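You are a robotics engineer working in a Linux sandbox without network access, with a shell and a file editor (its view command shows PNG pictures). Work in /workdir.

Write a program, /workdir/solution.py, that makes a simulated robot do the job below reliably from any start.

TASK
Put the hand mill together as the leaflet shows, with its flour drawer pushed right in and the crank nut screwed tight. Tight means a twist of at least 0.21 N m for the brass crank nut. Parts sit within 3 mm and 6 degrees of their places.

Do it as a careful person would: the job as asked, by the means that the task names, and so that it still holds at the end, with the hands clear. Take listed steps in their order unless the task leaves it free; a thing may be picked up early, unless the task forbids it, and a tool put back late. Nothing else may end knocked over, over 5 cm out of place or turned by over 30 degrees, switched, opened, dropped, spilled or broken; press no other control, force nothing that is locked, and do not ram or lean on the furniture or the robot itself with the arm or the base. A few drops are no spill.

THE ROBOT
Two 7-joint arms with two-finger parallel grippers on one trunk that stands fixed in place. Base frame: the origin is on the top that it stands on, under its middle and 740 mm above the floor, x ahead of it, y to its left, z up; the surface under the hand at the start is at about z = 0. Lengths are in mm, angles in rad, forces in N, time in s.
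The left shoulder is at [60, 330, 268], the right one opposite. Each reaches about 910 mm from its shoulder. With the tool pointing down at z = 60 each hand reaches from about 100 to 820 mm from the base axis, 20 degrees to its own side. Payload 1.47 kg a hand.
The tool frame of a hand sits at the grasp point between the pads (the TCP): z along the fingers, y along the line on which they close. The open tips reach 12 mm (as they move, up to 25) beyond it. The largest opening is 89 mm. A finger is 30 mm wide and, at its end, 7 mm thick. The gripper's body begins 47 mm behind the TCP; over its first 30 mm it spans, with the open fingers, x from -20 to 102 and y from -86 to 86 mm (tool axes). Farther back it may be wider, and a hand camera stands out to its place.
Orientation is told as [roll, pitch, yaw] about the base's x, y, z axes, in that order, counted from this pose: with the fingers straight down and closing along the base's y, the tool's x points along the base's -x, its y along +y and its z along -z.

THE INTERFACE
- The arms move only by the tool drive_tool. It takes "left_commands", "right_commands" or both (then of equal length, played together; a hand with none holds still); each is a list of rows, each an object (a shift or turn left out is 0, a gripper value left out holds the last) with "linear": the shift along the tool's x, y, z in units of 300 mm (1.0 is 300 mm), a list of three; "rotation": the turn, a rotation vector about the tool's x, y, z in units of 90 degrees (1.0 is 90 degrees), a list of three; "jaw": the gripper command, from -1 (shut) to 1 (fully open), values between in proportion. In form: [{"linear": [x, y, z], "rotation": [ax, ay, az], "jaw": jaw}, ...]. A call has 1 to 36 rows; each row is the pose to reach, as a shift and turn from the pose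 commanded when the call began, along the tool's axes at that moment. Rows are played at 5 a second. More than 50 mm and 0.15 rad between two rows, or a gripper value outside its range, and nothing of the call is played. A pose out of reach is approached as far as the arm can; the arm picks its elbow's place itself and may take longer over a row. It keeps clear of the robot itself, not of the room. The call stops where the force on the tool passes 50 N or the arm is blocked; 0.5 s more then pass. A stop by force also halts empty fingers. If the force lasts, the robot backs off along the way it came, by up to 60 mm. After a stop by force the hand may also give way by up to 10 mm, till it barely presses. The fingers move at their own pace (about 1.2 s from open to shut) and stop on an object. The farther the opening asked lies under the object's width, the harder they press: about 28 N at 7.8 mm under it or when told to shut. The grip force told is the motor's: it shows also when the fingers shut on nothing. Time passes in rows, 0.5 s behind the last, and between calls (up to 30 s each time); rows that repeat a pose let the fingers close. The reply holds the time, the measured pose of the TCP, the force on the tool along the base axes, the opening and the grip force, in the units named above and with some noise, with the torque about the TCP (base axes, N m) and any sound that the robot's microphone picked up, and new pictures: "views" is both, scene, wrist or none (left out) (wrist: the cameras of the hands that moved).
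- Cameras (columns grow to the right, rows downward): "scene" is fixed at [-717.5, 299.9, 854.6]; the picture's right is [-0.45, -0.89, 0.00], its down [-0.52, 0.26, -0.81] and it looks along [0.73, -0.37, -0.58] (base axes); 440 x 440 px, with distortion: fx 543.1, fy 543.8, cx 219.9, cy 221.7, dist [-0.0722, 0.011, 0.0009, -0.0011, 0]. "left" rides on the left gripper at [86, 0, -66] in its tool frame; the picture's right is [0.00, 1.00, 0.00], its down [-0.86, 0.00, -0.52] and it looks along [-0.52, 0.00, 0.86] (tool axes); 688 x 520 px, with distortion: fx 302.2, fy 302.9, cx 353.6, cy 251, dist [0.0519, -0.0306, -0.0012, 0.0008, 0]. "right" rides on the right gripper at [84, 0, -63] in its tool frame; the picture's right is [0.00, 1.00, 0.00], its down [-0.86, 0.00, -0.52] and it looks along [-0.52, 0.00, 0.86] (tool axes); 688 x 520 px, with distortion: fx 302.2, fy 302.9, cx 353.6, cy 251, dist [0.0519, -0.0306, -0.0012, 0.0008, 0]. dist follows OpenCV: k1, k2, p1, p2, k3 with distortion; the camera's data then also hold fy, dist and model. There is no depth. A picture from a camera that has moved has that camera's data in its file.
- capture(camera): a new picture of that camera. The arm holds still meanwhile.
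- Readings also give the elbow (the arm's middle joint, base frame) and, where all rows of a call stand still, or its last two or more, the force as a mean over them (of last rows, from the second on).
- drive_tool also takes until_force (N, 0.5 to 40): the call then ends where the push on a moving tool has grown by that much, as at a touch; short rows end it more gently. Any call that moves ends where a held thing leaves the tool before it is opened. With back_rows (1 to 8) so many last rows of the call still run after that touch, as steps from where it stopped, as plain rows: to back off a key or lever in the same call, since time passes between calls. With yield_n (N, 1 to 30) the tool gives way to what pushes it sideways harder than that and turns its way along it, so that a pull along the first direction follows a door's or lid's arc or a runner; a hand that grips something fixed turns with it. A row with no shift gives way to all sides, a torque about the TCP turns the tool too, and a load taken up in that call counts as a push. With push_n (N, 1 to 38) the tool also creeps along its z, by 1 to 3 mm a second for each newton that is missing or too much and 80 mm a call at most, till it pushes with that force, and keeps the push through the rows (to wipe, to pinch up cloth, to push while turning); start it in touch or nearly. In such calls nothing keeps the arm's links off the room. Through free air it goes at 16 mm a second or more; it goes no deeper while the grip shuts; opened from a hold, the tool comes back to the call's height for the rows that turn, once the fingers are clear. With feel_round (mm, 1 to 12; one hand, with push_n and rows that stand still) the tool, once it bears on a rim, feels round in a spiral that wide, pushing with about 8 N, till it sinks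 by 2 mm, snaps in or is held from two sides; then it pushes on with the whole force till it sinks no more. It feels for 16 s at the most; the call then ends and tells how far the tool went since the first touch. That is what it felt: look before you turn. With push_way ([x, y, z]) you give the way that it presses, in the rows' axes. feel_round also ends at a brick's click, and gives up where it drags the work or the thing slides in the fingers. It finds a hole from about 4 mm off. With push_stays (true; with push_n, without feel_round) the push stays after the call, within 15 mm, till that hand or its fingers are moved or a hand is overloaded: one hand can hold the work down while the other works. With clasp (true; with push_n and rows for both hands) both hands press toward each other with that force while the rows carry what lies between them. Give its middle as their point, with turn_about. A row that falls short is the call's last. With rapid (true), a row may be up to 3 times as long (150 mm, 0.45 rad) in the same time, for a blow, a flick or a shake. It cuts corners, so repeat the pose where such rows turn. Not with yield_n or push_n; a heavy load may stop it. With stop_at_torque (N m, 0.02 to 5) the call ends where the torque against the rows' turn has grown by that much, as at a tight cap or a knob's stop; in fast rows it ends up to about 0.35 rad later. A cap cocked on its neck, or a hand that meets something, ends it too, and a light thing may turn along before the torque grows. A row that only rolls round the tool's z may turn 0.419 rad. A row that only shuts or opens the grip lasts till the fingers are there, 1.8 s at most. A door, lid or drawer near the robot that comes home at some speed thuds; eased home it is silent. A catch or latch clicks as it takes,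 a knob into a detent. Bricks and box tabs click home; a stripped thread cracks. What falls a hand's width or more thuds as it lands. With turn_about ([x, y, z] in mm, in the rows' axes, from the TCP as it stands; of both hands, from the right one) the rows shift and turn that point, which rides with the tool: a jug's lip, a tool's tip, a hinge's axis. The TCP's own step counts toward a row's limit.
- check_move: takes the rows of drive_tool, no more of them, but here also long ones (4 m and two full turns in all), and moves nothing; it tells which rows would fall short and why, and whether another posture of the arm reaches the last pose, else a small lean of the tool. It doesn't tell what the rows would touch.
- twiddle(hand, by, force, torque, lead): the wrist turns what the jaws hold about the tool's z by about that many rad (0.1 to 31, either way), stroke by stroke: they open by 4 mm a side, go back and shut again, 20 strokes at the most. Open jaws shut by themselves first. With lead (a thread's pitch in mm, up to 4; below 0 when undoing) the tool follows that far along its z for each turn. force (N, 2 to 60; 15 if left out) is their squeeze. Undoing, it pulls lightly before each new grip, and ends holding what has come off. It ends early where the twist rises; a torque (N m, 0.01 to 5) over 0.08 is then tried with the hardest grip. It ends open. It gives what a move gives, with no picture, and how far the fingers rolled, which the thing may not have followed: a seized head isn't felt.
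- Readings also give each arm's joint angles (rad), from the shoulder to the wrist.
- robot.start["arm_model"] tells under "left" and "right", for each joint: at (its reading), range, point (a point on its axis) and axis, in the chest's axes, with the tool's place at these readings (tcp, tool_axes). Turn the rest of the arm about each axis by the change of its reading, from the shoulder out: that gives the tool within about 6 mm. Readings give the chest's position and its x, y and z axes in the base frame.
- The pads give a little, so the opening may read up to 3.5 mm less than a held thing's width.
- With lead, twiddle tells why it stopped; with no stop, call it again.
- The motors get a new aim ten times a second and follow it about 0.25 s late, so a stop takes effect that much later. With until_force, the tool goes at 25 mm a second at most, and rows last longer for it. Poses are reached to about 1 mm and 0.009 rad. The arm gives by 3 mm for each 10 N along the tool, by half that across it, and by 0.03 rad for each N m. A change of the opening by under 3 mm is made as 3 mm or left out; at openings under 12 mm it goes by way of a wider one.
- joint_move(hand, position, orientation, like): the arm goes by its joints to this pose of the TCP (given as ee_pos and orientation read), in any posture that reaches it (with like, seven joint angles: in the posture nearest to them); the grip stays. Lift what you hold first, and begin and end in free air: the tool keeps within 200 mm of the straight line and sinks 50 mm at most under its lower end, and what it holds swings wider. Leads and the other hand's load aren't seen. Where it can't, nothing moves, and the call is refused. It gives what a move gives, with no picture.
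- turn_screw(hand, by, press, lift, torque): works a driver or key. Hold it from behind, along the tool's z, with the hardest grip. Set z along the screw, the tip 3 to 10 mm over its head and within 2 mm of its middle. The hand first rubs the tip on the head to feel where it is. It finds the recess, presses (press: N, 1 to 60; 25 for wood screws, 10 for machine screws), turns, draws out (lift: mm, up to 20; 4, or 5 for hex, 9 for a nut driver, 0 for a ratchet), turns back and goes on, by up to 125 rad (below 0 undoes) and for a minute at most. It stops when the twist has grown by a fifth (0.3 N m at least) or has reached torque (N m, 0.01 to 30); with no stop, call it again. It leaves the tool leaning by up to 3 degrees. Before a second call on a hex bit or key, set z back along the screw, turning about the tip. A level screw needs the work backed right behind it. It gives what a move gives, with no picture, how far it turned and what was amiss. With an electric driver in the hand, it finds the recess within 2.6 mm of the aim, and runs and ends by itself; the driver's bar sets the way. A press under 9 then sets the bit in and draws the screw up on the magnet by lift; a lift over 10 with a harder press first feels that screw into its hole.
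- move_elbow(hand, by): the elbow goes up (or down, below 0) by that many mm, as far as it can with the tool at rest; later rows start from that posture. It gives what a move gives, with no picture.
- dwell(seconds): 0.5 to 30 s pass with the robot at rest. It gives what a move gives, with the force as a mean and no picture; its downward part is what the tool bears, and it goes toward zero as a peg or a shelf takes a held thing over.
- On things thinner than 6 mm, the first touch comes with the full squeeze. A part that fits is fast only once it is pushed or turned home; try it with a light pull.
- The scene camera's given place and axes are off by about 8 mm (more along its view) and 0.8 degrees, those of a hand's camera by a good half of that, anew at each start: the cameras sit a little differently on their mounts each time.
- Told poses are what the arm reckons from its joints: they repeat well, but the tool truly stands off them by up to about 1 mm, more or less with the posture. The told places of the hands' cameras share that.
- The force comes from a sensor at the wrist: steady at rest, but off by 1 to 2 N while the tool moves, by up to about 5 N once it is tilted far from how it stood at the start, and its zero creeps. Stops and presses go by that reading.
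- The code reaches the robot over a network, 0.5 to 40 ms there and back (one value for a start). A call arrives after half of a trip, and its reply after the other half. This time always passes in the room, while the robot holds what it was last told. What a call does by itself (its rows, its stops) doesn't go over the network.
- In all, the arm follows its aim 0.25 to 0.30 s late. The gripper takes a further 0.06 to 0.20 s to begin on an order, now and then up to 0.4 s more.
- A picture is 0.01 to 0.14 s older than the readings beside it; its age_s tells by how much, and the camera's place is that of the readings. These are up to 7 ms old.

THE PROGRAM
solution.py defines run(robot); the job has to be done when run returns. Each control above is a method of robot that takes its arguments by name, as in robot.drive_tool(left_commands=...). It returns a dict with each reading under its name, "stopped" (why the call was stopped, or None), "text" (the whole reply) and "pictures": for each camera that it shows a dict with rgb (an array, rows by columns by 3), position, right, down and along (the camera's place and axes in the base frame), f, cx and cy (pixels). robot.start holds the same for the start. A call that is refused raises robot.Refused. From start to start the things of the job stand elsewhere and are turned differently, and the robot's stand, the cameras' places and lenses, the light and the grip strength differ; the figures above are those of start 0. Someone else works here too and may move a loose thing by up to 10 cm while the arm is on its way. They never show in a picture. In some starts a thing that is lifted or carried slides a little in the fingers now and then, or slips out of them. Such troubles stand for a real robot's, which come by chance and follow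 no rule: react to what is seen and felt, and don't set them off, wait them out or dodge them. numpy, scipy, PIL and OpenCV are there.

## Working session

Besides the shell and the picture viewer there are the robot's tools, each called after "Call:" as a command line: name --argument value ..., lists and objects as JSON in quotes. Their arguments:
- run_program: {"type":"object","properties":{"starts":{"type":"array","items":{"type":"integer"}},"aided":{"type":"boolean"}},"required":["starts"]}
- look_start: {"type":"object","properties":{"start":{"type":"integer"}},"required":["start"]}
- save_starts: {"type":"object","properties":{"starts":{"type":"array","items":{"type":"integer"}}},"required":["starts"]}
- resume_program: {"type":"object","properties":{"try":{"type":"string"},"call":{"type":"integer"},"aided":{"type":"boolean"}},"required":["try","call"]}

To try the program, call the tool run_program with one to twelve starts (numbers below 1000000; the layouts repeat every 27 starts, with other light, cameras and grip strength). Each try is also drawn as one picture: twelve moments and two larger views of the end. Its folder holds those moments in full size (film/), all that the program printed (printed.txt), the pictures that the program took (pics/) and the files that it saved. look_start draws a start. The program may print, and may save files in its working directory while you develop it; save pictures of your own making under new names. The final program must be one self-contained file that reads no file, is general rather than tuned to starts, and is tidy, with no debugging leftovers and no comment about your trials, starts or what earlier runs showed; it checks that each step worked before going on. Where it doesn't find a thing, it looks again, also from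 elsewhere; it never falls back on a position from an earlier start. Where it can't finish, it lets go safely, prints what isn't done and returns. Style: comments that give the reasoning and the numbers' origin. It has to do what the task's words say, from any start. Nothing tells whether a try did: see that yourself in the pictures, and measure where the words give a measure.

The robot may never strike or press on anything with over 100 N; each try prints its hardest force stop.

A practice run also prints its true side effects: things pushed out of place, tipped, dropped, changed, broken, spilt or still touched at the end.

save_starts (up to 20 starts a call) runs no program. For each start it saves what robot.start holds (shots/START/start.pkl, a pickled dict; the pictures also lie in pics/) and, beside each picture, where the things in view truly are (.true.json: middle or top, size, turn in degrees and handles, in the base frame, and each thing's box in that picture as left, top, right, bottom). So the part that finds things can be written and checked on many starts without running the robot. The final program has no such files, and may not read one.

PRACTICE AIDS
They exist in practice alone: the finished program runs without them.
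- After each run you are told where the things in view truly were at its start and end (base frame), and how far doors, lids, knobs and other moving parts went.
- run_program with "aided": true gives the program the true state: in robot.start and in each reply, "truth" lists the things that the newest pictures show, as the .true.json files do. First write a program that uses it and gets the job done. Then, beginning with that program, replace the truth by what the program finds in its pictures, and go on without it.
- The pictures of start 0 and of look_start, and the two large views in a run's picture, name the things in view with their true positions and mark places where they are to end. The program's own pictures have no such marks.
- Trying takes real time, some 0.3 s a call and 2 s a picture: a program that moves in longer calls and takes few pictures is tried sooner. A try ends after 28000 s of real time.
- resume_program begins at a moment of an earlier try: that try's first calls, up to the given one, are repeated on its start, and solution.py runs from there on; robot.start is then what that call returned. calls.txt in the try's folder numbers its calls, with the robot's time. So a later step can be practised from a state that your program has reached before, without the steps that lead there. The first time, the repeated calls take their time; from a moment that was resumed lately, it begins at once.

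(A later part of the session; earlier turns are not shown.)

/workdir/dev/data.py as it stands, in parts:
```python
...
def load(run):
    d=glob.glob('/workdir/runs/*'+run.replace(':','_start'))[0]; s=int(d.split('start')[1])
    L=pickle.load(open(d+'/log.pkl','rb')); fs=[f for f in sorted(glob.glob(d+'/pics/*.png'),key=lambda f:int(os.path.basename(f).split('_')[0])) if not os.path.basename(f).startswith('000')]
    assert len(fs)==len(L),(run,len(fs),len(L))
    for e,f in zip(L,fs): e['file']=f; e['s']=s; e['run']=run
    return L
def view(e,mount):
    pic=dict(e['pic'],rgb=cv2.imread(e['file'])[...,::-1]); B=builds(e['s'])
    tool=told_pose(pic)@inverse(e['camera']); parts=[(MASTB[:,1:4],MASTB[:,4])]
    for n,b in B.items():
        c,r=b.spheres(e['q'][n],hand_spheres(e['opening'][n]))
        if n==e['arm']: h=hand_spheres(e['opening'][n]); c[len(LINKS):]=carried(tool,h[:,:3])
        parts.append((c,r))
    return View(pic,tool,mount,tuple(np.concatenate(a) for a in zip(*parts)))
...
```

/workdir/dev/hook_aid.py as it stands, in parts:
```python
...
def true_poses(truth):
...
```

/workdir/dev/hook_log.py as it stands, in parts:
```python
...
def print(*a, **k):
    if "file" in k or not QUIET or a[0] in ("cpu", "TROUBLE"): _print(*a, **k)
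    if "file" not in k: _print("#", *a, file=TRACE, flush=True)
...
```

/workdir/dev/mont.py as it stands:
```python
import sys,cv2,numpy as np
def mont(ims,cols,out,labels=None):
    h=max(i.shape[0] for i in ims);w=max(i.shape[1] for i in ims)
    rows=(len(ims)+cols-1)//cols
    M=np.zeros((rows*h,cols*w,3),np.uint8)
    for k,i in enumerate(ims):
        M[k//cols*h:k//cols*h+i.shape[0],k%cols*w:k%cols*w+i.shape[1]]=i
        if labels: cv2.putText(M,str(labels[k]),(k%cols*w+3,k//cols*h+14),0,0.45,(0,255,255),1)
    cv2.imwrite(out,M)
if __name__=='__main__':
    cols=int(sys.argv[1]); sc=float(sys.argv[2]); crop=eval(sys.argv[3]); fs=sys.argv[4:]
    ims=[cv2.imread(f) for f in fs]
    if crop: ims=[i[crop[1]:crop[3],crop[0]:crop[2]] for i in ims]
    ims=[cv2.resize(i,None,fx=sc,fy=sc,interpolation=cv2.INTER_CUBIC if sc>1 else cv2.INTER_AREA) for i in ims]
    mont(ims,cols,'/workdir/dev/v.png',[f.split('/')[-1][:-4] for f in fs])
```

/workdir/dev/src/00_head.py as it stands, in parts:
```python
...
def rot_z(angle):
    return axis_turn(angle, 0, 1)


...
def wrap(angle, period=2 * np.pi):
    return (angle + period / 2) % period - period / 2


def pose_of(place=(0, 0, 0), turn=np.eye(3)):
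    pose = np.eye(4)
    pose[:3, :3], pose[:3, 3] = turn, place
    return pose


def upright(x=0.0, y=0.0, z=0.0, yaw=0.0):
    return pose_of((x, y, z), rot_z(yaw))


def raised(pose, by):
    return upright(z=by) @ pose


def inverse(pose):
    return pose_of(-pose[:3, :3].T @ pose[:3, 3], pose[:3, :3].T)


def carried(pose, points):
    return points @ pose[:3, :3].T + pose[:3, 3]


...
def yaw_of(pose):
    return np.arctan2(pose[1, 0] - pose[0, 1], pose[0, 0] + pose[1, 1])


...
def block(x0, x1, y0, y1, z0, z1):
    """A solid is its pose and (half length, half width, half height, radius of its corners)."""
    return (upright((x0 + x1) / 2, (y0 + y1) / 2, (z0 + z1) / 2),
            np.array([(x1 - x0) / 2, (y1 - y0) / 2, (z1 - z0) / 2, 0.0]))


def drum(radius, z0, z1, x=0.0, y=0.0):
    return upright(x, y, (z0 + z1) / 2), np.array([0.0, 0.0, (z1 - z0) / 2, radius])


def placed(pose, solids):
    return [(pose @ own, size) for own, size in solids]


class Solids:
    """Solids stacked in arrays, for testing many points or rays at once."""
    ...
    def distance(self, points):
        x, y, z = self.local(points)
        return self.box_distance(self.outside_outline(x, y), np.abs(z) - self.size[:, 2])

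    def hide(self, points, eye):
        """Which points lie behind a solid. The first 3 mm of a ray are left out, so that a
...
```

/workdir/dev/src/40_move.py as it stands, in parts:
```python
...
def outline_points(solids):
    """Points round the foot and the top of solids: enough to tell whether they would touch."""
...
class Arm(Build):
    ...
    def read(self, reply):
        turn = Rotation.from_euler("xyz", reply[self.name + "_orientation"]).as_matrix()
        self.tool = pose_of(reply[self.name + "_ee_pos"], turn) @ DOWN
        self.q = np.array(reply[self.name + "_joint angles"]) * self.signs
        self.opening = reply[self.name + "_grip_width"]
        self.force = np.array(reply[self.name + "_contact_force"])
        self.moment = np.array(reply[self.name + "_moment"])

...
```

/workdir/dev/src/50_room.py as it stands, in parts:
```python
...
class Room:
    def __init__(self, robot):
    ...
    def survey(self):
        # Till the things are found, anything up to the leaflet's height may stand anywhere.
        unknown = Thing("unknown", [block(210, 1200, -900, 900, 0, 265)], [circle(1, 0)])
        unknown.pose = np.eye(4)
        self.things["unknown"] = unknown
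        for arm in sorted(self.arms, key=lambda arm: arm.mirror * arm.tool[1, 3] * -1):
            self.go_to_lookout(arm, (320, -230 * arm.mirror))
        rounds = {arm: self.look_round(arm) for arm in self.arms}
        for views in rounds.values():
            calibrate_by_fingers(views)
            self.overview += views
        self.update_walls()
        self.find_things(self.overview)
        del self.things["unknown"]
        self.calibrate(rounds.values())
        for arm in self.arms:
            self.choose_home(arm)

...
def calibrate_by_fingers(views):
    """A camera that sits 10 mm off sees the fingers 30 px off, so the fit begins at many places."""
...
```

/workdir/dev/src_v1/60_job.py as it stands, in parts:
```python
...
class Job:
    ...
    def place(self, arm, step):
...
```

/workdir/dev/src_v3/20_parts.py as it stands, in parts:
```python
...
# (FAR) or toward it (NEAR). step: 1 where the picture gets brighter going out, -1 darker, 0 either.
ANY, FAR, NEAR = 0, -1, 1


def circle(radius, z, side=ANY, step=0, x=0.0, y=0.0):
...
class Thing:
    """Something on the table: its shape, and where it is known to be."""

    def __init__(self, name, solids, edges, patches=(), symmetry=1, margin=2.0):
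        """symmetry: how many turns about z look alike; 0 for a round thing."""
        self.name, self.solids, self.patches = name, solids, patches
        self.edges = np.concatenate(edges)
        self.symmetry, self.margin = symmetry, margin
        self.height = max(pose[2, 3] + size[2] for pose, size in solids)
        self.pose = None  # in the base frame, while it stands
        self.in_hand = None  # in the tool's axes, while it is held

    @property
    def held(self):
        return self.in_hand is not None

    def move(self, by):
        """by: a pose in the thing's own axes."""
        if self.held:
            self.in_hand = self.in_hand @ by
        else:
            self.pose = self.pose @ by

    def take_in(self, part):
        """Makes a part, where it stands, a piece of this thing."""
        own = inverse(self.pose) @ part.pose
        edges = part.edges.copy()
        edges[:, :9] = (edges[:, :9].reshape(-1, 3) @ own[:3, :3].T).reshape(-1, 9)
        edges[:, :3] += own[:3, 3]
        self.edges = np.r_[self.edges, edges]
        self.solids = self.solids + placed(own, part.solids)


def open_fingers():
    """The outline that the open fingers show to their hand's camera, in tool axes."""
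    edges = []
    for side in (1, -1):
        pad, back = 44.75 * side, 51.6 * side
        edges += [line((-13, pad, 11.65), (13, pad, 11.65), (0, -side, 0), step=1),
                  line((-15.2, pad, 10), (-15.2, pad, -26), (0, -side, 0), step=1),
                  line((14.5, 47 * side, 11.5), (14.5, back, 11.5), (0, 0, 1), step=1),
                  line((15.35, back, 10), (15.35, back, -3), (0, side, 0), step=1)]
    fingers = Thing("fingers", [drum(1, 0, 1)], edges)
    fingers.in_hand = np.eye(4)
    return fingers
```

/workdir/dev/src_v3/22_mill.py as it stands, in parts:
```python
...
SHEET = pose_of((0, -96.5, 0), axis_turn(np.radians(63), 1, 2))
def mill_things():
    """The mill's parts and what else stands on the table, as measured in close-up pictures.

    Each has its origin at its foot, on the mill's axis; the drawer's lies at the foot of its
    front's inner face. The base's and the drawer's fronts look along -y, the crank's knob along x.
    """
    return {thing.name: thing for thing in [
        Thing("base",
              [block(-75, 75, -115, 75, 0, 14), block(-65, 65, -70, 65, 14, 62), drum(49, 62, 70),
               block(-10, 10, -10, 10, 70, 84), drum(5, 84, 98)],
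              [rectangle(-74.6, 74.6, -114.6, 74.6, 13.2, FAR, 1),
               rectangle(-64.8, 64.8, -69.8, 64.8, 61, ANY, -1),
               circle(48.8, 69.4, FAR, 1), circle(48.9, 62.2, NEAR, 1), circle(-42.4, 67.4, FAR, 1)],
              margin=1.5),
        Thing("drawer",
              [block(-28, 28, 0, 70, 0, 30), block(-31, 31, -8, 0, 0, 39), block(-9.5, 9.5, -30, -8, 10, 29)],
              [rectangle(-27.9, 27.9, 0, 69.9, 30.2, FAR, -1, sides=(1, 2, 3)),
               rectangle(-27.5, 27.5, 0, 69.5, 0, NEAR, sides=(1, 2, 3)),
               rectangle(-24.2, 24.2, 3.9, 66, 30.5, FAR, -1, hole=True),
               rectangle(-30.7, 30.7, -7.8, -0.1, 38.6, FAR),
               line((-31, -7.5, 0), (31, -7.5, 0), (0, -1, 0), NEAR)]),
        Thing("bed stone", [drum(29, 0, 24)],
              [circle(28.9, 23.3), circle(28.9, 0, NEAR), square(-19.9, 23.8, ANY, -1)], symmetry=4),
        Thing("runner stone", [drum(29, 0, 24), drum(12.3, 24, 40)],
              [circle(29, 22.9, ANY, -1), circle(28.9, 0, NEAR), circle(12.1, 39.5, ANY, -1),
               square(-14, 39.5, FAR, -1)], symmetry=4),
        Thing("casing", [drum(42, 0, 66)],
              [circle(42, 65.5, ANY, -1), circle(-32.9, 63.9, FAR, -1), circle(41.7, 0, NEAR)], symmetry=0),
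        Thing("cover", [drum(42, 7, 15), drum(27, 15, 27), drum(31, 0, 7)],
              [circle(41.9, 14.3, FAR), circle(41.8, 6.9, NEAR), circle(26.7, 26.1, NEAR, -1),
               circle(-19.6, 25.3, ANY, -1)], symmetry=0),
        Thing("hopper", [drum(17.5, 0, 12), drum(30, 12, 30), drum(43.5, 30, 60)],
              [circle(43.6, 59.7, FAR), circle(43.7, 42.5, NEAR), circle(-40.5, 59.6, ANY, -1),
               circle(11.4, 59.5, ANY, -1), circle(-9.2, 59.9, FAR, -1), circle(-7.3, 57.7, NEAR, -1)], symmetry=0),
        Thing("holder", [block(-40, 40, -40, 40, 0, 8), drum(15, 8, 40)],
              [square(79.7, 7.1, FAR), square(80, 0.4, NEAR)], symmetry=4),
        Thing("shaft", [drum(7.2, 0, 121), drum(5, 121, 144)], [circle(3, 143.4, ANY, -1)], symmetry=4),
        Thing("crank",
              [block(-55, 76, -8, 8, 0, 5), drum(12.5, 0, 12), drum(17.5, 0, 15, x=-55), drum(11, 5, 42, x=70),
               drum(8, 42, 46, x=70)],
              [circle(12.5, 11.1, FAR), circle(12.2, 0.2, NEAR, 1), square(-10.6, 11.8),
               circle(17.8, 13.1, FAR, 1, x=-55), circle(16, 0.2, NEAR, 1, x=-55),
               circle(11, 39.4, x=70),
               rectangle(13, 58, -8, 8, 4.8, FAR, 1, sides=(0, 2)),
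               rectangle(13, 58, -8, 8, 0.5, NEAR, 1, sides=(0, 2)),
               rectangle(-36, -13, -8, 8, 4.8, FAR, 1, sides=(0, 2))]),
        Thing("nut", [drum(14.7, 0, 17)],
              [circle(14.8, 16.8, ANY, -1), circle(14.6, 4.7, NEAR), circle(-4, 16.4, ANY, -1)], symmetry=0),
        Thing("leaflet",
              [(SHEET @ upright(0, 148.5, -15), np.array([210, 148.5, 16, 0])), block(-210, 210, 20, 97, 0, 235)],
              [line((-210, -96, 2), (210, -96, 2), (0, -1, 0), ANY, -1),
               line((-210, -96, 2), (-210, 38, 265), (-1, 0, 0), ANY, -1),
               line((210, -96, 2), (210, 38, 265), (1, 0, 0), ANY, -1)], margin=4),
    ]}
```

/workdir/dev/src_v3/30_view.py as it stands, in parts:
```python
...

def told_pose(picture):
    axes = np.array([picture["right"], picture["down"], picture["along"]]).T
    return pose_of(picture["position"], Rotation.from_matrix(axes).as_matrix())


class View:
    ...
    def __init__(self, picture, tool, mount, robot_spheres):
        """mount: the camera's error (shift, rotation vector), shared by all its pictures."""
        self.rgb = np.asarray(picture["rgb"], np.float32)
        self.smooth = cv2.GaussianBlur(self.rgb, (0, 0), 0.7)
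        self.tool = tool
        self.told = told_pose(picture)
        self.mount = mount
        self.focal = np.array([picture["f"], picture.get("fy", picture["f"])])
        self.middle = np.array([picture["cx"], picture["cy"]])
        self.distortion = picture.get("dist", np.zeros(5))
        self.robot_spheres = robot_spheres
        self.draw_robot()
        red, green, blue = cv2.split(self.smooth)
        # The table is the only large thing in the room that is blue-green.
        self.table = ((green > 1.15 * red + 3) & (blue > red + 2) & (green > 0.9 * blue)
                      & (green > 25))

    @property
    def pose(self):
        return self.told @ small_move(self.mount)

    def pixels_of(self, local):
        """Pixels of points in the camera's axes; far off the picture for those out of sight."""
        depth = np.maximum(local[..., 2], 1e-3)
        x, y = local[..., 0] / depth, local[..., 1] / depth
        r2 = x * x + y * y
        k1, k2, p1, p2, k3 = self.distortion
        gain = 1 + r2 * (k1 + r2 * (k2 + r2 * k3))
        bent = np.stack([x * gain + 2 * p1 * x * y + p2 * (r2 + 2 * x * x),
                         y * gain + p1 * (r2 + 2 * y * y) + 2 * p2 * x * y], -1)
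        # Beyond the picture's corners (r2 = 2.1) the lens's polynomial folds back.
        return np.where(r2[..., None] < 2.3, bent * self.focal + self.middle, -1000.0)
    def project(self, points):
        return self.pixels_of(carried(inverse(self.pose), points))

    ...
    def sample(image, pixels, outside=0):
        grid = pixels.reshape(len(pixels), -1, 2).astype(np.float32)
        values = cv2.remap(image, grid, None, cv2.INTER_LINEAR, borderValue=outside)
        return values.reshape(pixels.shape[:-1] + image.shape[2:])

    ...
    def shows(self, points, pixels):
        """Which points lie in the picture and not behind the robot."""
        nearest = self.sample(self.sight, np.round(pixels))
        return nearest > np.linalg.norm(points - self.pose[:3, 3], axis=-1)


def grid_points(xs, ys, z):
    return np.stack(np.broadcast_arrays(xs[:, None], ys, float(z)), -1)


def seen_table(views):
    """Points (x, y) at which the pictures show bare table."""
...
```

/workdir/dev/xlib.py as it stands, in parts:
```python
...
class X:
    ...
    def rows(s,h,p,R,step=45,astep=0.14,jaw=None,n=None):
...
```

```bash
cd /workdir/dev; python3 mont.py 4 0.72 None $(ls ../runs/019_start6/pics/*.png | grep -v 000_)
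```

```text
(no output)
```

View /workdir/dev/v.png

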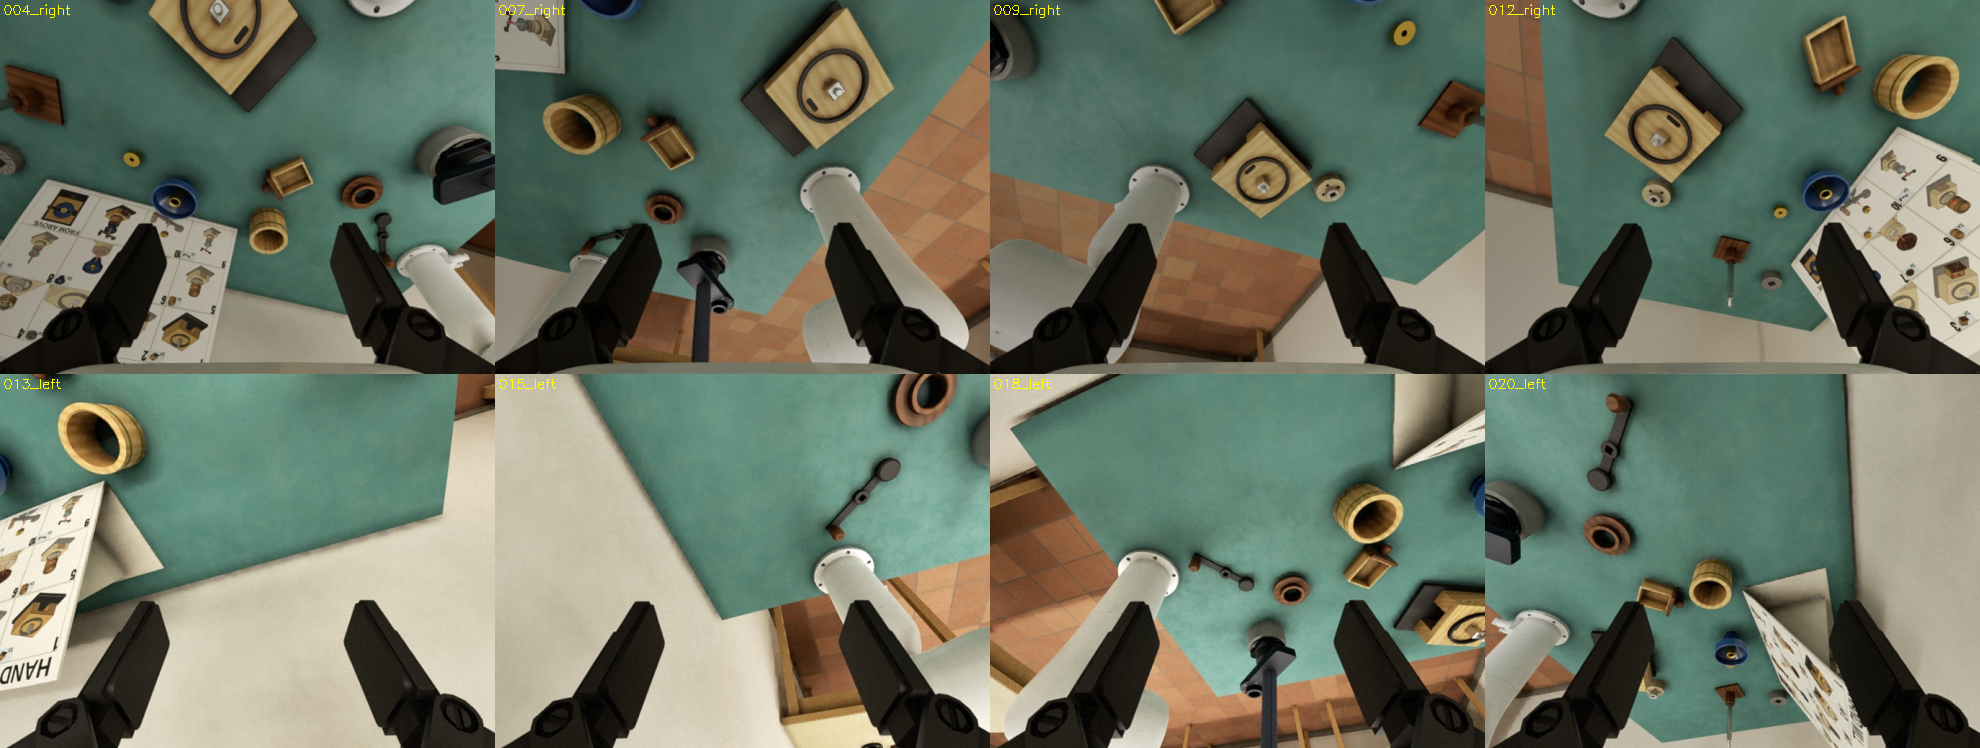

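```bash
cd /workdir/dev; python3 - <<'E'
def sub(f,a,b):
    s=open('src/'+f).read(); assert s.count(a)==1,(f,a,s.count(a)); open('src/'+f,'w').write(s.replace(a,b))
sub('20_parts.py','''    def __init__(self, name, solids, edges, patches=(), symmetry=1, margin=2.0):
        """symmetry: how many turns about z look alike; 0 for a round thing."""
        self.name, self.solids, self.patches = name, solids, patches
        self.edges = np.concatenate(edges)
        self.symmetry, self.margin = symmetry, margin
        self.height = max(pose[2, 3] + size[2] for pose, size in solids)
''','''    def __init__(self, name, pieces, edges, symmetry=1, margin=2.0):
        """pieces: (material, solid); a HOLE is cut out of the pieces before it.
        symmetry: how many turns about z look alike; 0 for a round thing."""
        self.name, self.pieces = name, pieces
        self.edges = np.concatenate(edges)
        self.symmetry, self.margin = symmetry, margin
        self.height = max(pose[2, 3] + size[2] for pose, size in self.solids)
''')
sub('20_parts.py','''    @property
    def held(self):''','''    @property
    def solids(self):
        return [solid for material, solid in self.pieces if material != HOLE]

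    @property
    def held(self):''')
sub('20_parts.py','''        self.solids = self.solids + placed(own, part.solids)
''','''        self.pieces = self.pieces + [(material, *placed(own, [solid])) for material, solid in part.pieces]

    def grains(self, spacing):
        """Points that fill the thing, and the material at each."""
        corners = outline_points(self.solids)
        axes = [np.arange(low + 0.6, high, spacing) for low, high in zip(corners.min(0), corners.max(0))]
        points = np.stack(np.meshgrid(*axes), -1).reshape(-1, 3)
        materials = np.full(len(points), HOLE)
        for material, solid in self.pieces:
            materials[Solids([solid]).distance(points)[:, 0] <= 0] = material
        return points[materials != HOLE], materials[materials != HOLE]
''')
sub('20_parts.py','''Thing("fingers", [drum(1, 0, 1)], edges)''','''Thing("fingers", [(IRON, drum(1, 0, 1))], edges)''')
sub('20_parts.py','''ANY, FAR, NEAR = 0, -1, 1
''','''ANY, FAR, NEAR = 0, -1, 1
TABLE, OAK, SAND, WALNUT, STONE, IRON, BRASS, BLUE, PAPER, STEEL, HOLE = range(11)
''')
sub('50_room.py','''[block(210, 1200, -900, 900, 0, 265)]''','''[(PAPER, block(210, 1200, -900, 900, 0, 265))]''')
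f='22_mill.py'
sub(f,'''[block(-75, 75, -115, 75, 0, 14), block(-65, 65, -70, 65, 14, 62), drum(49, 62, 70),
               block(-10, 10, -10, 10, 70, 84), drum(5, 84, 98)],''','''[(IRON, block(-75, 75, -115, 75, 0, 14)), (OAK, block(-65, 65, -70, 65, 14, 62)),
               (IRON, drum(49, 62, 70)), (HOLE, drum(42.4, 62, 71)),
               (STEEL, block(-10, 10, -10, 10, 62, 84)), (STEEL, drum(5, 84, 98))],''')
sub(f,'''[block(-28, 28, 0, 70, 0, 30), block(-31, 31, -8, 0, 0, 39), block(-9.5, 9.5, -30, -8, 10, 29)],''','''[(OAK, block(-28, 28, 0, 70, 0, 30)), (HOLE, block(-24, 24, 4, 66, 4, 31)),
               (WALNUT, block(-31, 31, -8, 0, 0, 39)), (WALNUT, block(-9.5, 9.5, -30, -8, 10, 29))],''')
sub(f,'''"bed stone", [drum(29, 0, 24)],''','''"bed stone", [(STONE, drum(29, 0, 24)), (HOLE, block(-10, 10, -10, 10, -1, 25))],''')
sub(f,'''[drum(29, 0, 24), drum(12.3, 24, 40)],''','''[(SAND, drum(29, 0, 24)), (STEEL, drum(12.3, 24, 40)), (HOLE, drum(7, -1, 41))],''')
sub(f,'''[drum(42, 0, 66)],''','''[(OAK, drum(42, 0, 66)), (HOLE, drum(33, -1, 67))],''')
sub(f,'''"cover", [drum(42, 7, 15), drum(27, 15, 27), drum(31, 0, 7)],''','''"cover",
              [(WALNUT, drum(31, 0, 7)), (WALNUT, drum(42, 7, 15)), (WALNUT, drum(27, 15, 27)),
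               (HOLE, drum(19.6, -1, 28))],''')
sub(f,'''"hopper", [drum(17.5, 0, 12), drum(30, 12, 30), drum(43.5, 30, 60)],''','''"hopper",
              [(BLUE, drum(17.5, 0, 12)), (BLUE, drum(30, 12, 30)), (BLUE, drum(43.5, 30, 60)),
               (HOLE, drum(40, 40, 61)), (BRASS, drum(11.2, 40, 60)), (HOLE, drum(7.3, -1, 61))],''')
sub(f,'''[block(-40, 40, -40, 40, 0, 8), drum(15, 8, 40)],''','''[(WALNUT, block(-40, 40, -40, 40, 0, 8)), (WALNUT, drum(15, 8, 40)), (HOLE, drum(8, 8, 41))],''')
sub(f,'''[drum(7.2, 0, 121), drum(5, 121, 144)]''','''[(STEEL, drum(7.2, 0, 121)), (STEEL, drum(5, 121, 144))]''')
sub(f,'''[block(-55, 76, -8, 8, 0, 5), drum(12.5, 0, 12), drum(17.5, 0, 15, x=-55), drum(11, 5, 42, x=70),
               drum(8, 42, 46, x=70)],''','''[(IRON, block(-55, 76, -8, 8, 0, 5)), (IRON, drum(12.5, 0, 12)), (IRON, drum(17.5, 0, 15, x=-55)),
               (WALNUT, drum(11, 5, 42, x=70)), (WALNUT, drum(8, 42, 46, x=70))],''')
sub(f,'''[drum(14.7, 0, 17)],''','''[(BRASS, drum(14.7, 0, 17)), (HOLE, drum(4, -1, 18))],''')
sub(f,'''[(SHEET @ upright(0, 148.5, -15), np.array([210, 148.5, 16, 0])), block(-210, 210, 20, 97, 0, 235)],''','''[(PAPER, (SHEET @ upright(0, 148.5, -15), np.array([210, 148.5, 16, 0]))),
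               (PAPER, block(-210, 210, 20, 97, 0, 235))],''')
E
cat > ddata.py <<'E'
from data import *
RUNS=['019:%d'%s for s in (0,1,3,4,6,8,11,12,15)]+['012:2','012:3','012:5','018:7','012:9','014:10','018:13','014:16','018:2','015:16','015:9']
def survey(r):
    L=load(r); es=[x for x in L if x['where']=='look_round'][:8]; rounds={}; s=es[0]['s']
    for arm in ('right','left'):
        m=np.zeros(6); rounds[arm]=[view(e,m) for e in es if e['arm']==arm]; calibrate_by_fingers(rounds[arm])
    TP=true_poses(list(es[-1]['all_truth'].values()))
    if 'holder' not in TP: TP['holder']=raised(TP['shaft'],-8)
    return rounds,TP
E
cat > t_col.py <<'E'
from ddata import *
T=mill_things(); rows=[]
def top(th,sp=2.5):
    p,m=th.grains(sp if th.name!='leaflet' else 10); key=np.round(p[:,:2],2); o=np.argsort(-p[:,2]); _,i=np.unique(key[o],axis=0,return_index=True); return p[o][i],m[o][i]
tops={n:top(t) for n,t in T.items()}
for ri,r in enumerate(RUNS):
    rounds,TP=survey(r)
    for n,p in TP.items(): T[n].pose=p
    for arm,vs in rounds.items():
        meds=[np.median(v.smooth[v.table],0) for v in vs]
        if ri<6: print(r,arm,np.array(meds).round().tolist())
        for v,med in zip(vs,meds):
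            eye=v.pose[:3,3]
            c=v.smooth[v.table][::500]; rows.append(np.c_[np.full(len(c),ri),np.full(len(c),-1),np.zeros(len(c)),c,np.tile(med,(len(c),1))])
            for k,(n,th) in enumerate(T.items()):
                if n not in TP: continue
                p,m=tops[n]; i=np.random.permutation(len(p))[:150]; P=carried(th.pose,p[i]); m=m[i]; px=v.project(P)
                ok=v.shows(P,px)&(np.linalg.norm((P-eye)[:,:2],axis=1)<1.2*eye[2])
                if ok.sum()<10: continue
                ok&=~Solids([s for o in T.values() if o is not th and o.pose is not None for s in placed(o.pose,o.solids)]).hide(P,eye)
                if n=='leaflet': ok&=(p[i][:,1]<20)&((inverse(th.pose)@v.pose)[1,3]<0)
                c=v.sample(v.smooth,px[:,None])[:,0][ok]
                rows.append(np.c_[np.full(len(c),ri),np.full(len(c),k),m[ok],c,np.tile(med,(len(c),1))])
R=np.concatenate(rows); np.save('col.npy',R)
E
python3 t_col.py; cat > t_col2.py <<'E'
from common import *
R=np.load('col.npy'); names=list(mill_things()); M='TABLE OAK SAND WALNUT STONE IRON BRASS BLUE PAPER STEEL'.split()
l=np.log(R[:,3:6]+8)-np.log(R[:,6:9]+8); F=np.c_[l.mean(1),l[:,0]-l[:,1],l[:,2]-l[:,1]]
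cols=[(0,160,0),(0,140,255),(160,200,220),(0,0,200),(128,128,128),(255,0,255),(0,255,255),(255,0,0),(255,255,255),(255,255,0)]
ims=[np.zeros((700,700,3),np.uint8) for _ in range(3)]
for i in np.random.permutation(len(R))[:60000]:
    f=F[i]; c=cols[int(R[i,2])]
    if R[i,2]==9: continue
    ims[0][int(np.clip(350-f[2]*300,0,699)),int(np.clip(150+f[1]*350,0,699))]=c
    ims[1][int(np.clip(300-f[0]*250,0,699)),int(np.clip(150+f[1]*350,0,699))]=c
    ims[2][int(np.clip(300-f[0]*250,0,699)),int(np.clip(350+f[2]*300,0,699))]=c
mont([cv2.dilate(i,np.ones((2,2))) for i in ims],3,'v.png')
for k in range(-1,len(names)):
    for m in np.unique(R[R[:,1]==k,2]):
        f=F[(R[:,1]==k)&(R[:,2]==m)]
        if len(f)>200: q=np.percentile(f,[16,50,84],axis=0); print(names[k] if k>=0 else 'table',M[int(m)],len(f),q[1],(q[2]-q[0])/2)
E
python3 t_col2.py
```

```text
019:0 right [[78.0, 121.0, 108.0], [75.0, 113.0, 100.0], [84.0, 127.0, 113.0], [69.0, 108.0, 95.0]]
019:0 left [[82.0, 126.0, 111.0], [89.0, 130.0, 116.0], [91.0, 134.0, 119.0], [87.0, 130.0, 116.0]]
019:1 right [[71.0, 105.0, 94.0], [78.0, 115.0, 103.0], [77.0, 112.0, 100.0], [82.0, 116.0, 104.0]]
019:1 left [[78.0, 119.0, 110.0], [76.0, 115.0, 107.0], [90.0, 131.0, 123.0], [99.0, 144.0, 136.0]]
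019:3 right [[83.0, 119.0, 102.0], [92.0, 130.0, 112.0], [84.0, 117.0, 101.0], [87.0, 125.0, 108.0]]
019:3 left [[85.0, 125.0, 109.0], [82.0, 119.0, 104.0], [83.0, 119.0, 104.0], [96.0, 137.0, 121.0]]
019:4 right [[67.0, 105.0, 99.0], [83.0, 126.0, 119.0], [81.0, 121.0, 115.0], [69.0, 107.0, 101.0]]
019:4 left [[69.0, 110.0, 103.0], [84.0, 129.0, 122.0], [80.0, 123.0, 116.0], [80.0, 123.0, 116.0]]
019:6 right [[70.0, 102.0, 89.0], [70.0, 100.0, 87.0], [75.0, 108.0, 95.0], [73.0, 107.0, 93.0]]
019:6 left [[94.0, 137.0, 120.0], [100.0, 143.0, 126.0], [95.0, 136.0, 120.0], [86.0, 123.0, 108.0]]
019:8 right [[81.0, 123.0, 109.0], [85.0, 127.0, 112.0], [87.0, 130.0, 116.0], [79.0, 121.0, 106.0]]
019:8 left [[85.0, 129.0, 116.0], [98.0, 144.0, 131.0], [94.0, 139.0, 126.0], [94.0, 140.0, 127.0]]
table TABLE 50202 [0. 0. 0.] [0.15 0.03 0.01]
base OAK 7108 [ 0.28  0.53 -0.31] [0.21 0.05 0.07]
base IRON 5859 [-0.67  0.44 -0.06] [0.68 0.07 0.16]
drawer OAK 11509 [-0.12  0.6  -0.35] [0.37 0.06 0.1 ]
drawer WALNUT 2349 [-0.43  0.7  -0.25] [0.41 0.14 0.12]
bed stone STONE 10152 [ 0.11  0.41 -0.01] [0.11 0.02 0.01]
runner stone SAND 10324 [ 0.3   0.46 -0.17] [0.18 0.04 0.05]
runner stone STEEL 1539 [ 0.41  0.4  -0.  ] [0.21 0.03 0.05]
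casing OAK 14703 [ 0.38  0.5  -0.29] [0.16 0.05 0.07]
cover WALNUT 12228 [-0.36  0.69 -0.22] [0.3  0.08 0.09]
hopper BRASS 391 [-0.14  0.53 -0.54] [0.39 0.07 0.19]
hopper BLUE 9517 [-0.76  0.08  0.43] [0.62 0.23 0.2 ]
holder WALNUT 5995 [-0.72  0.82 -0.43] [0.21 0.05 0.08]
shaft STEEL 809 [ 0.09  0.27 -0.01] [0.26 0.13 0.02]
crank WALNUT 1565 [-0.4   0.69 -0.27] [0.33 0.16 0.14]
crank IRON 10937 [-0.74  0.38  0.02] [0.29 0.06 0.02]
nut BRASS 6412 [ 0.09  0.54 -0.72] [0.17 0.06 0.17]
leaflet PAPER 3421 [0.61 0.4  0.02] [0.27 0.04 0.05]
```

View /workdir/dev/v.png

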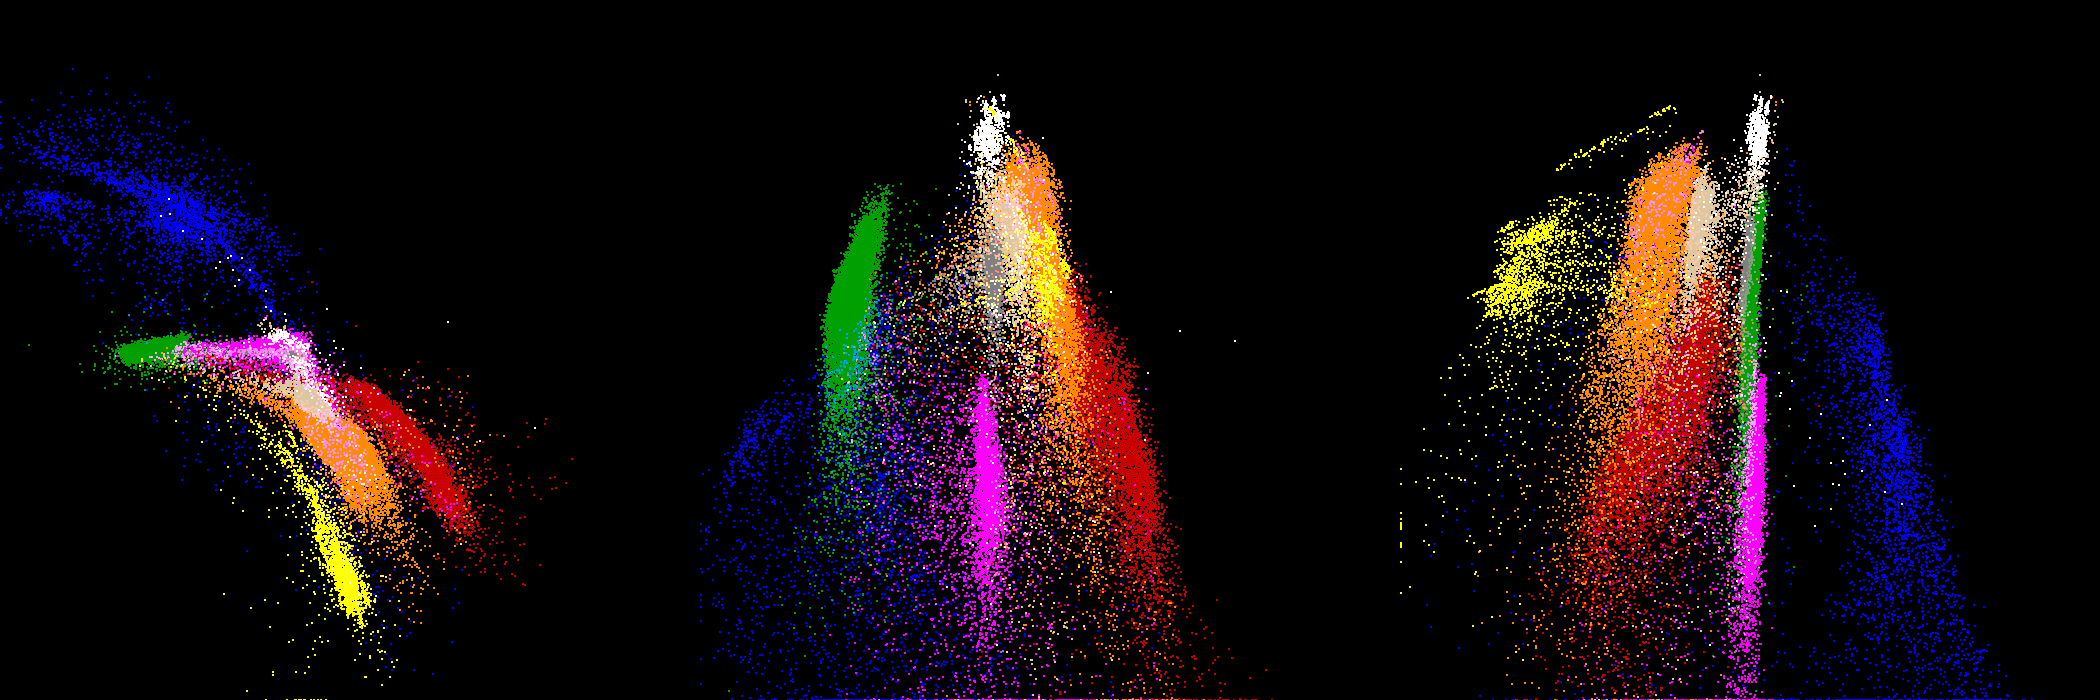

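```bash
cd /workdir/dev; cat > src/34_find.py <<'E'


# ---------------------------------------------------------------------------------------------
# Finding: where the pictures show a thing's colours
# ---------------------------------------------------------------------------------------------

def spread_out(items, count):
    return items[np.random.default_rng(0).permutation(len(items))[:count]]


class Chart:
    """A piece of the table, in layers: how well the pictures agree on a material at each place."""

    def __init__(self, views, low, high, cell):
        self.views, self.cell = views, cell
        self.xs, self.ys = (np.arange(a, b, cell) for a, b in zip(low, high))
        self.traces, self.layers = {}, {}
        # One picture that shows bare table is enough; the others may be blocked.
        self.bare = np.max([(weight > 0.05) * view.sample(view.likeness(TABLE), pixels)
                            for view, (pixels, weight) in zip(views, self.trace(0))], axis=0)

    def trace(self, z):
        """For each picture, the pixels of a layer and their weight: near, steep views count most."""
        if z not in self.traces:
            points, self.traces[z] = grid_points(self.xs, self.ys, z), []
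            for view in self.views:
                pixels, to_eye = view.project(points), view.pose[:3, 3] - points
                weight = view.shows(points, pixels) * (400 * to_eye[..., 2] / (to_eye ** 2).sum(-1)).clip(0, 2) ** 2
                self.traces[z].append((np.float32(pixels), np.float32(weight)))
        return self.traces[z]

    def layer(self, material, z):
        z = 1.5 * self.cell * round(z / (1.5 * self.cell))
        if (material, z) not in self.layers:
            traces = self.trace(z)
            total = sum(weight * view.sample(view.likeness(material), pixels)
                        for view, (pixels, weight) in zip(self.views, traces))
            self.layers[material, z] = total / (0.05 + sum(weight for _, weight in traces))
        return self.layers[material, z]

    @staticmethod
    def mean_at(layers, cells):
        """For each place, the mean of the layers at so many cells from it."""
        total = np.zeros_like(layers[0])
        rows, columns = total.shape
        for layer, (i, j) in zip(layers, cells):
            total[max(-i, 0):max(rows - i, 0), max(-j, 0):max(columns - j, 0)] += \
                layer[max(i, 0):max(rows + i, 0), max(j, 0):max(columns + j, 0)]
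        return total / len(layers)

    def match(self, points, materials):
        """For each place, from 0 to 1: are the grains' top faces there, with bare table round them?"""
        order = np.argsort(-points[:, 2])
        cells, top = np.unique(np.round(points[order, :2] / self.cell).astype(int), axis=0, return_index=True)
        heights, materials = points[order[top], 2], materials[order[top]]
        score = weights = 0
        for material in np.unique(materials):
            # A small piece of another material tells which way a thing is turned, so it counts extra.
            own = np.flatnonzero(materials == material)
            some, weight = spread_out(own, 60), len(own) ** 0.7
            score += weight * self.mean_at([self.layer(material, z) for z in heights[some]], cells[some])
            weights += weight
        corner = cells.min(0) - 5
        free = np.ones(cells.max(0) - corner + 6, np.uint8)
        free[tuple((cells - corner).T)] = 0
        filled = cv2.fillConvexPoly(np.ones_like(free), cv2.convexHull((cells - corner)[:, ::-1]), 0)
        gap = cv2.distanceTransform(free, cv2.DIST_L2, 3)
        halo = spread_out(np.argwhere((gap > 1.5) & (gap < 3.5) & (filled > 0)) + corner, 50)
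        return score / weights * (0.3 + 0.7 * self.mean_at([self.bare] * len(halo), halo))

    def guesses(self, thing, turns, allowed, count=4):
        """(score, pose) where the thing may rest on the table, turned by one of these matrices.
        allowed: a test of places for its middle."""
        points, materials = thing.grains(0.6 * self.cell)
        middle = (points.min(0) + points.max(0)) / 2
        poses = [pose_of([*-(turn @ middle)[:2], 0.6 - (points @ turn[2]).min()], turn) for turn in turns]
        scores = np.array([self.match(carried(pose, points), materials) for pose in poses])
        places = grid_points(self.xs, self.ys, 0)
        scores *= allowed(places)
        found = []
        for _ in range(count):
            turn, i, j = np.unravel_index(scores.argmax(), scores.shape)
            found.append((scores[turn, i, j], pose_of(places[i, j]) @ poses[turn]))
            # The next guess has to lie elsewhere, or be turned another way.
            alike = np.einsum("nij,ij->n", turns, turns[turn]) > 1 + 2 * np.cos(0.6)
            near = np.linalg.norm(places - places[i, j], axis=-1) < 6 * self.cell
            scores[alike[:, None, None] & near] = 0
        return found
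E
python3 - <<'E'
def sub(f,a,b):
    s=open('src/'+f).read(); assert s.count(a)==1,(f,a,s.count(a)); open('src/'+f,'w').write(s.replace(a,b))
sub('30_view.py','''
def told_pose(picture):''','''# A colour is told against the table's in the same picture, which takes out light and colour cast,
# as logarithms: brightness, red over green, blue over green. For each material, as measured in
# pictures: its colour in full light, that in shade, and how far its hue may stray from between them.
COLOURS = {TABLE: ((0.35, 0.08, 0.02), (-0.7, -0.03, -0.03), 0.07),
           OAK: ((0.55, 0.48, -0.24), (-0.7, 0.66, -0.5), 0.07),
           SAND: ((0.5, 0.44, -0.15), (-0.5, 0.5, -0.22), 0.06),
           WALNUT: ((0.0, 0.6, -0.14), (-1.1, 0.88, -0.52), 0.08),
           STONE: ((0.3, 0.41, 0.0), (-0.3, 0.4, -0.02), 0.06),
           IRON: ((-0.4, 0.39, 0.03), (-1.4, 0.36, 0.0), 0.08),
           BRASS: ((0.55, 0.44, -0.45), (-0.1, 0.6, -0.87), 0.13),
           BLUE: ((-0.3, 0.2, 0.35), (-1.3, -0.2, 0.65), 0.2),
           PAPER: ((0.8, 0.4, 0.02), (0.1, 0.42, -0.02), 0.07),
           STEEL: ((0.7, 0.4, 0.01), (-0.3, 0.3, 0.0), 0.07)}


def told_pose(picture):''')
sub('30_view.py','''                      & (green > 25))
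''','''                      & (green > 25))
        self.likenesses = {}

    def likeness(self, material):
        """For each pixel, from 0 to 1, how much it looks like a material."""
        if material not in self.likenesses:
            table = np.median(self.smooth[self.table], axis=0) if self.table.any() else 100
            red, green, blue = cv2.split(np.log((self.smooth + 8) / np.float32(table + 8)))
            lit, shaded, stray = COLOURS[material]
            scale = np.float32([0.25, stray, stray])
            colour = (cv2.merge([(red + green + blue) / 3, red - green, blue - green]) - np.float32(lit)) / scale
            way = np.float32(np.subtract(shaded, lit)) / scale
            off = colour - (colour @ way / (way @ way)).clip(0, 1)[..., None] * way
            self.likenesses[material] = 1 / (1 + (off ** 2).sum(-1) ** 2)
        return self.likenesses[material]
''')
E
cat > t_f.py <<'E'
from ddata import *
class R(Room):
    def __init__(s): s.arms=[]
def err(th,p,q):
    d=inverse(q)@p; c=np.array([0,0,th.height/2]); e=np.linalg.norm(carried(p,c)-carried(q,c)); y=wrap(yaw_of(d),2*np.pi/th.symmetry) if th.symmetry else 0
    return e,np.degrees(y)
for r in sys.argv[1:] or RUNS:
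    rounds,TP=survey(r); vs=sum(rounds.values(),[]); T=mill_things(); t=time.time()
    tab=seen_table(vs); eq=ConvexHull(tab).equations; lo,hi=tab.min(0),tab.max(0)
    ch={c:Chart(vs,lo,hi,c) for c in (4,12)}; out=[]
    for n,th in T.items():
        if n=='shaft': continue
        k={'base':48,'drawer':24,'crank':48,'holder':8,'leaflet':48}.get(n,1)
        turns=rot_z(np.arange(k)*2*np.pi/k/max(th.symmetry,1))
        g=ch[12 if n=='leaflet' else 4].guesses(th,turns,lambda P:(P[...,:2]@eq[:,:2].T+eq[:,2]).max(-1)<0)
        if n not in TP: out.append(n[:4]+'?'); continue
        E=[err(th,p,TP[n]) for _,p in g]; ok=[e<(30 if n=='leaflet' else 12) and (abs(y)<15 or k==1) for e,y in E]
        best=max([s for (s,_),o in zip(g,ok) if o],default=0); bad=max([s for (s,_),o in zip(g,ok) if not o],default=0)
        out.append(f'{n[:4]} {best*100:.0f}/{bad*100:.0f}'+('' if ok[0] else f'!!{E[0][0]:.0f},{E[0][1]:.0f}'))
    print(r,*out,round(time.time()-t),'s',flush=True)
E
python3 t_f.py
```

```text
019:0 base 50/38 draw 46/38 bed  79/38 runn 63/22 casi 71/31 cove 57/40 hopp 0/32!!17,0 hold 55/50 cran 65/45 nut 72/12 leaf 0/49!!397,-151 9 s
019:1 base 47/37 draw 50/35 bed  80/48 runn 55/22 casi 59/32 cove 57/56 hopp 34/30 hold 62/47 cran 53/42 nut 53/10 leaf 0/49!!450,148 10 s
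019:3 base 48/33 draw 56/42 bed  59/34 runn 66/20 casi 65/30 cove 64/51 hopp 26/32!!18,0 hold 55/55 cran 67/48 nut 53/9 leaf 0/51!!457,-165 10 s
019:4 base 55/34 draw 41/31 bed  59/36 runn 52/26 casi 64/27 cove 56/35 hopp 25/29!!28,0 hold 41/43!!570,-32 cran 67/54 nut 70/12 leaf 0/51!!450,-147 9 s
019:6 base 55/43 draw 59/40 bed  0/46!!13,-3 runn 50/22 casi 59/27 cove 64/36 hopp 29/32!!23,0 hold 48/49!!644,20 cran 63/54 nut 58/8 leaf 0/48!!520,-158 9 s
019:8 base 40/35 draw 52/36 bed  69/37 runn 45/33 casi 64/37 cove 59/43 hopp 33/31 hold 0/46!!530,-18 cran 60/42 nut 61/9 leaf? 8 s
019:11 base 56/39 draw 48/37 bed  80/32 runn 56/24 casi 66/37 cove 63/42 hopp 21/23!!32,0 hold 50/52!!768,11 cran 67/46 nut 65/12 leaf 0/45!!361,-150 9 s
019:12 base 56/33 draw 45/31 bed  87/37 runn 58/24 casi 72/33 cove 59/46 hopp 32/21 hold 52/47 cran 56/41 nut 73/13 leaf 47/51!!443,-169 9 s
019:15 base 46/30 draw 50/33 bed  68/36 runn 48/22 casi 42/21 cove 58/30 hopp 24/28!!16,0 hold 42/41 cran 66/46 nut 68/9 leaf 0/47!!438,-158 9 s
012:2 base 46/37 draw 58/40 bed  65/35 runn 66/23 casi 60/33 cove 62/44 hopp 27/35!!15,0 hold 59/48 cran 65/46 nut 53/8 leaf 0/40!!503,-156 9 s
012:3 base 48/33 draw 56/41 bed  59/34 runn 66/20 casi 63/30 cove 64/50 hopp 26/32!!18,0 hold 56/56 cran 67/47 nut 54/9 leaf 0/51!!457,-165 8 s
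012:5 base 32/28 draw 50/33 bed  54/37 runn 56/18 casi 49/24 cove 59/35 hopp 27/29!!31,0 hold 43/44!!733,37 cran 63/42 nut 53/11 leaf 0/50!!424,-158 9 s
018:7 base 65/44 draw 44/33 bed  83/35 runn 69/21 casi 74/29 cove 56/54 hopp 30/24 hold 57/47 cran 58/55 nut 68/9 leaf 0/48!!429,-154 9 s
012:9 base 58/39 draw 51/40 bed  68/39 runn 59/22 casi 70/31 cove 58/39 hopp 28/27 hold 44/40 cran 61/50 nut 32/6 leaf 0/49!!440,-156 8 s
014:10 base 47/36 draw 50/36 bed  47/35 runn 70/22 casi 67/34 cove 57/50 hopp 30/28 hold 56/42 cran 70/50 nut 58/8 leaf 0/53!!452,-152 8 s
018:13 base 53/35 draw 41/30 bed  82/33 runn 64/18 casi 63/26 cove 63/37 hopp 27/34!!16,0 hold 42/55!!676,34 cran 54/51 nut 54/12 leaf 0/48!!446,-164 9 s
014:16 base 46/36 draw 46/34 bed  80/33 runn 59/21 casi 60/32 cove 50/49 hopp 30/22 hold 54/50 cran 55/40 nut 55/9 leaf 0/51!!168,-156 8 s
018:2 base 46/37 draw 57/40 bed  66/35 runn 66/23 casi 59/33 cove 62/44 hopp 27/35!!15,0 hold 58/47 cran 66/46 nut 52/8 leaf 0/40!!536,-148 9 s
015:16 base 47/36 draw 46/34 bed  79/33 runn 58/21 casi 59/31 cove 50/48 hopp 30/23 hold 55/49 cran 55/40 nut 55/9 leaf 0/52!!158,-156 7 s
015:9 base 58/39 draw 51/40 bed  67/39 runn 61/22 casi 71/31 cove 58/39 hopp 29/29 hold 43/40 cran 60/52 nut 31/6 leaf 0/51!!446,-156 9 s
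```

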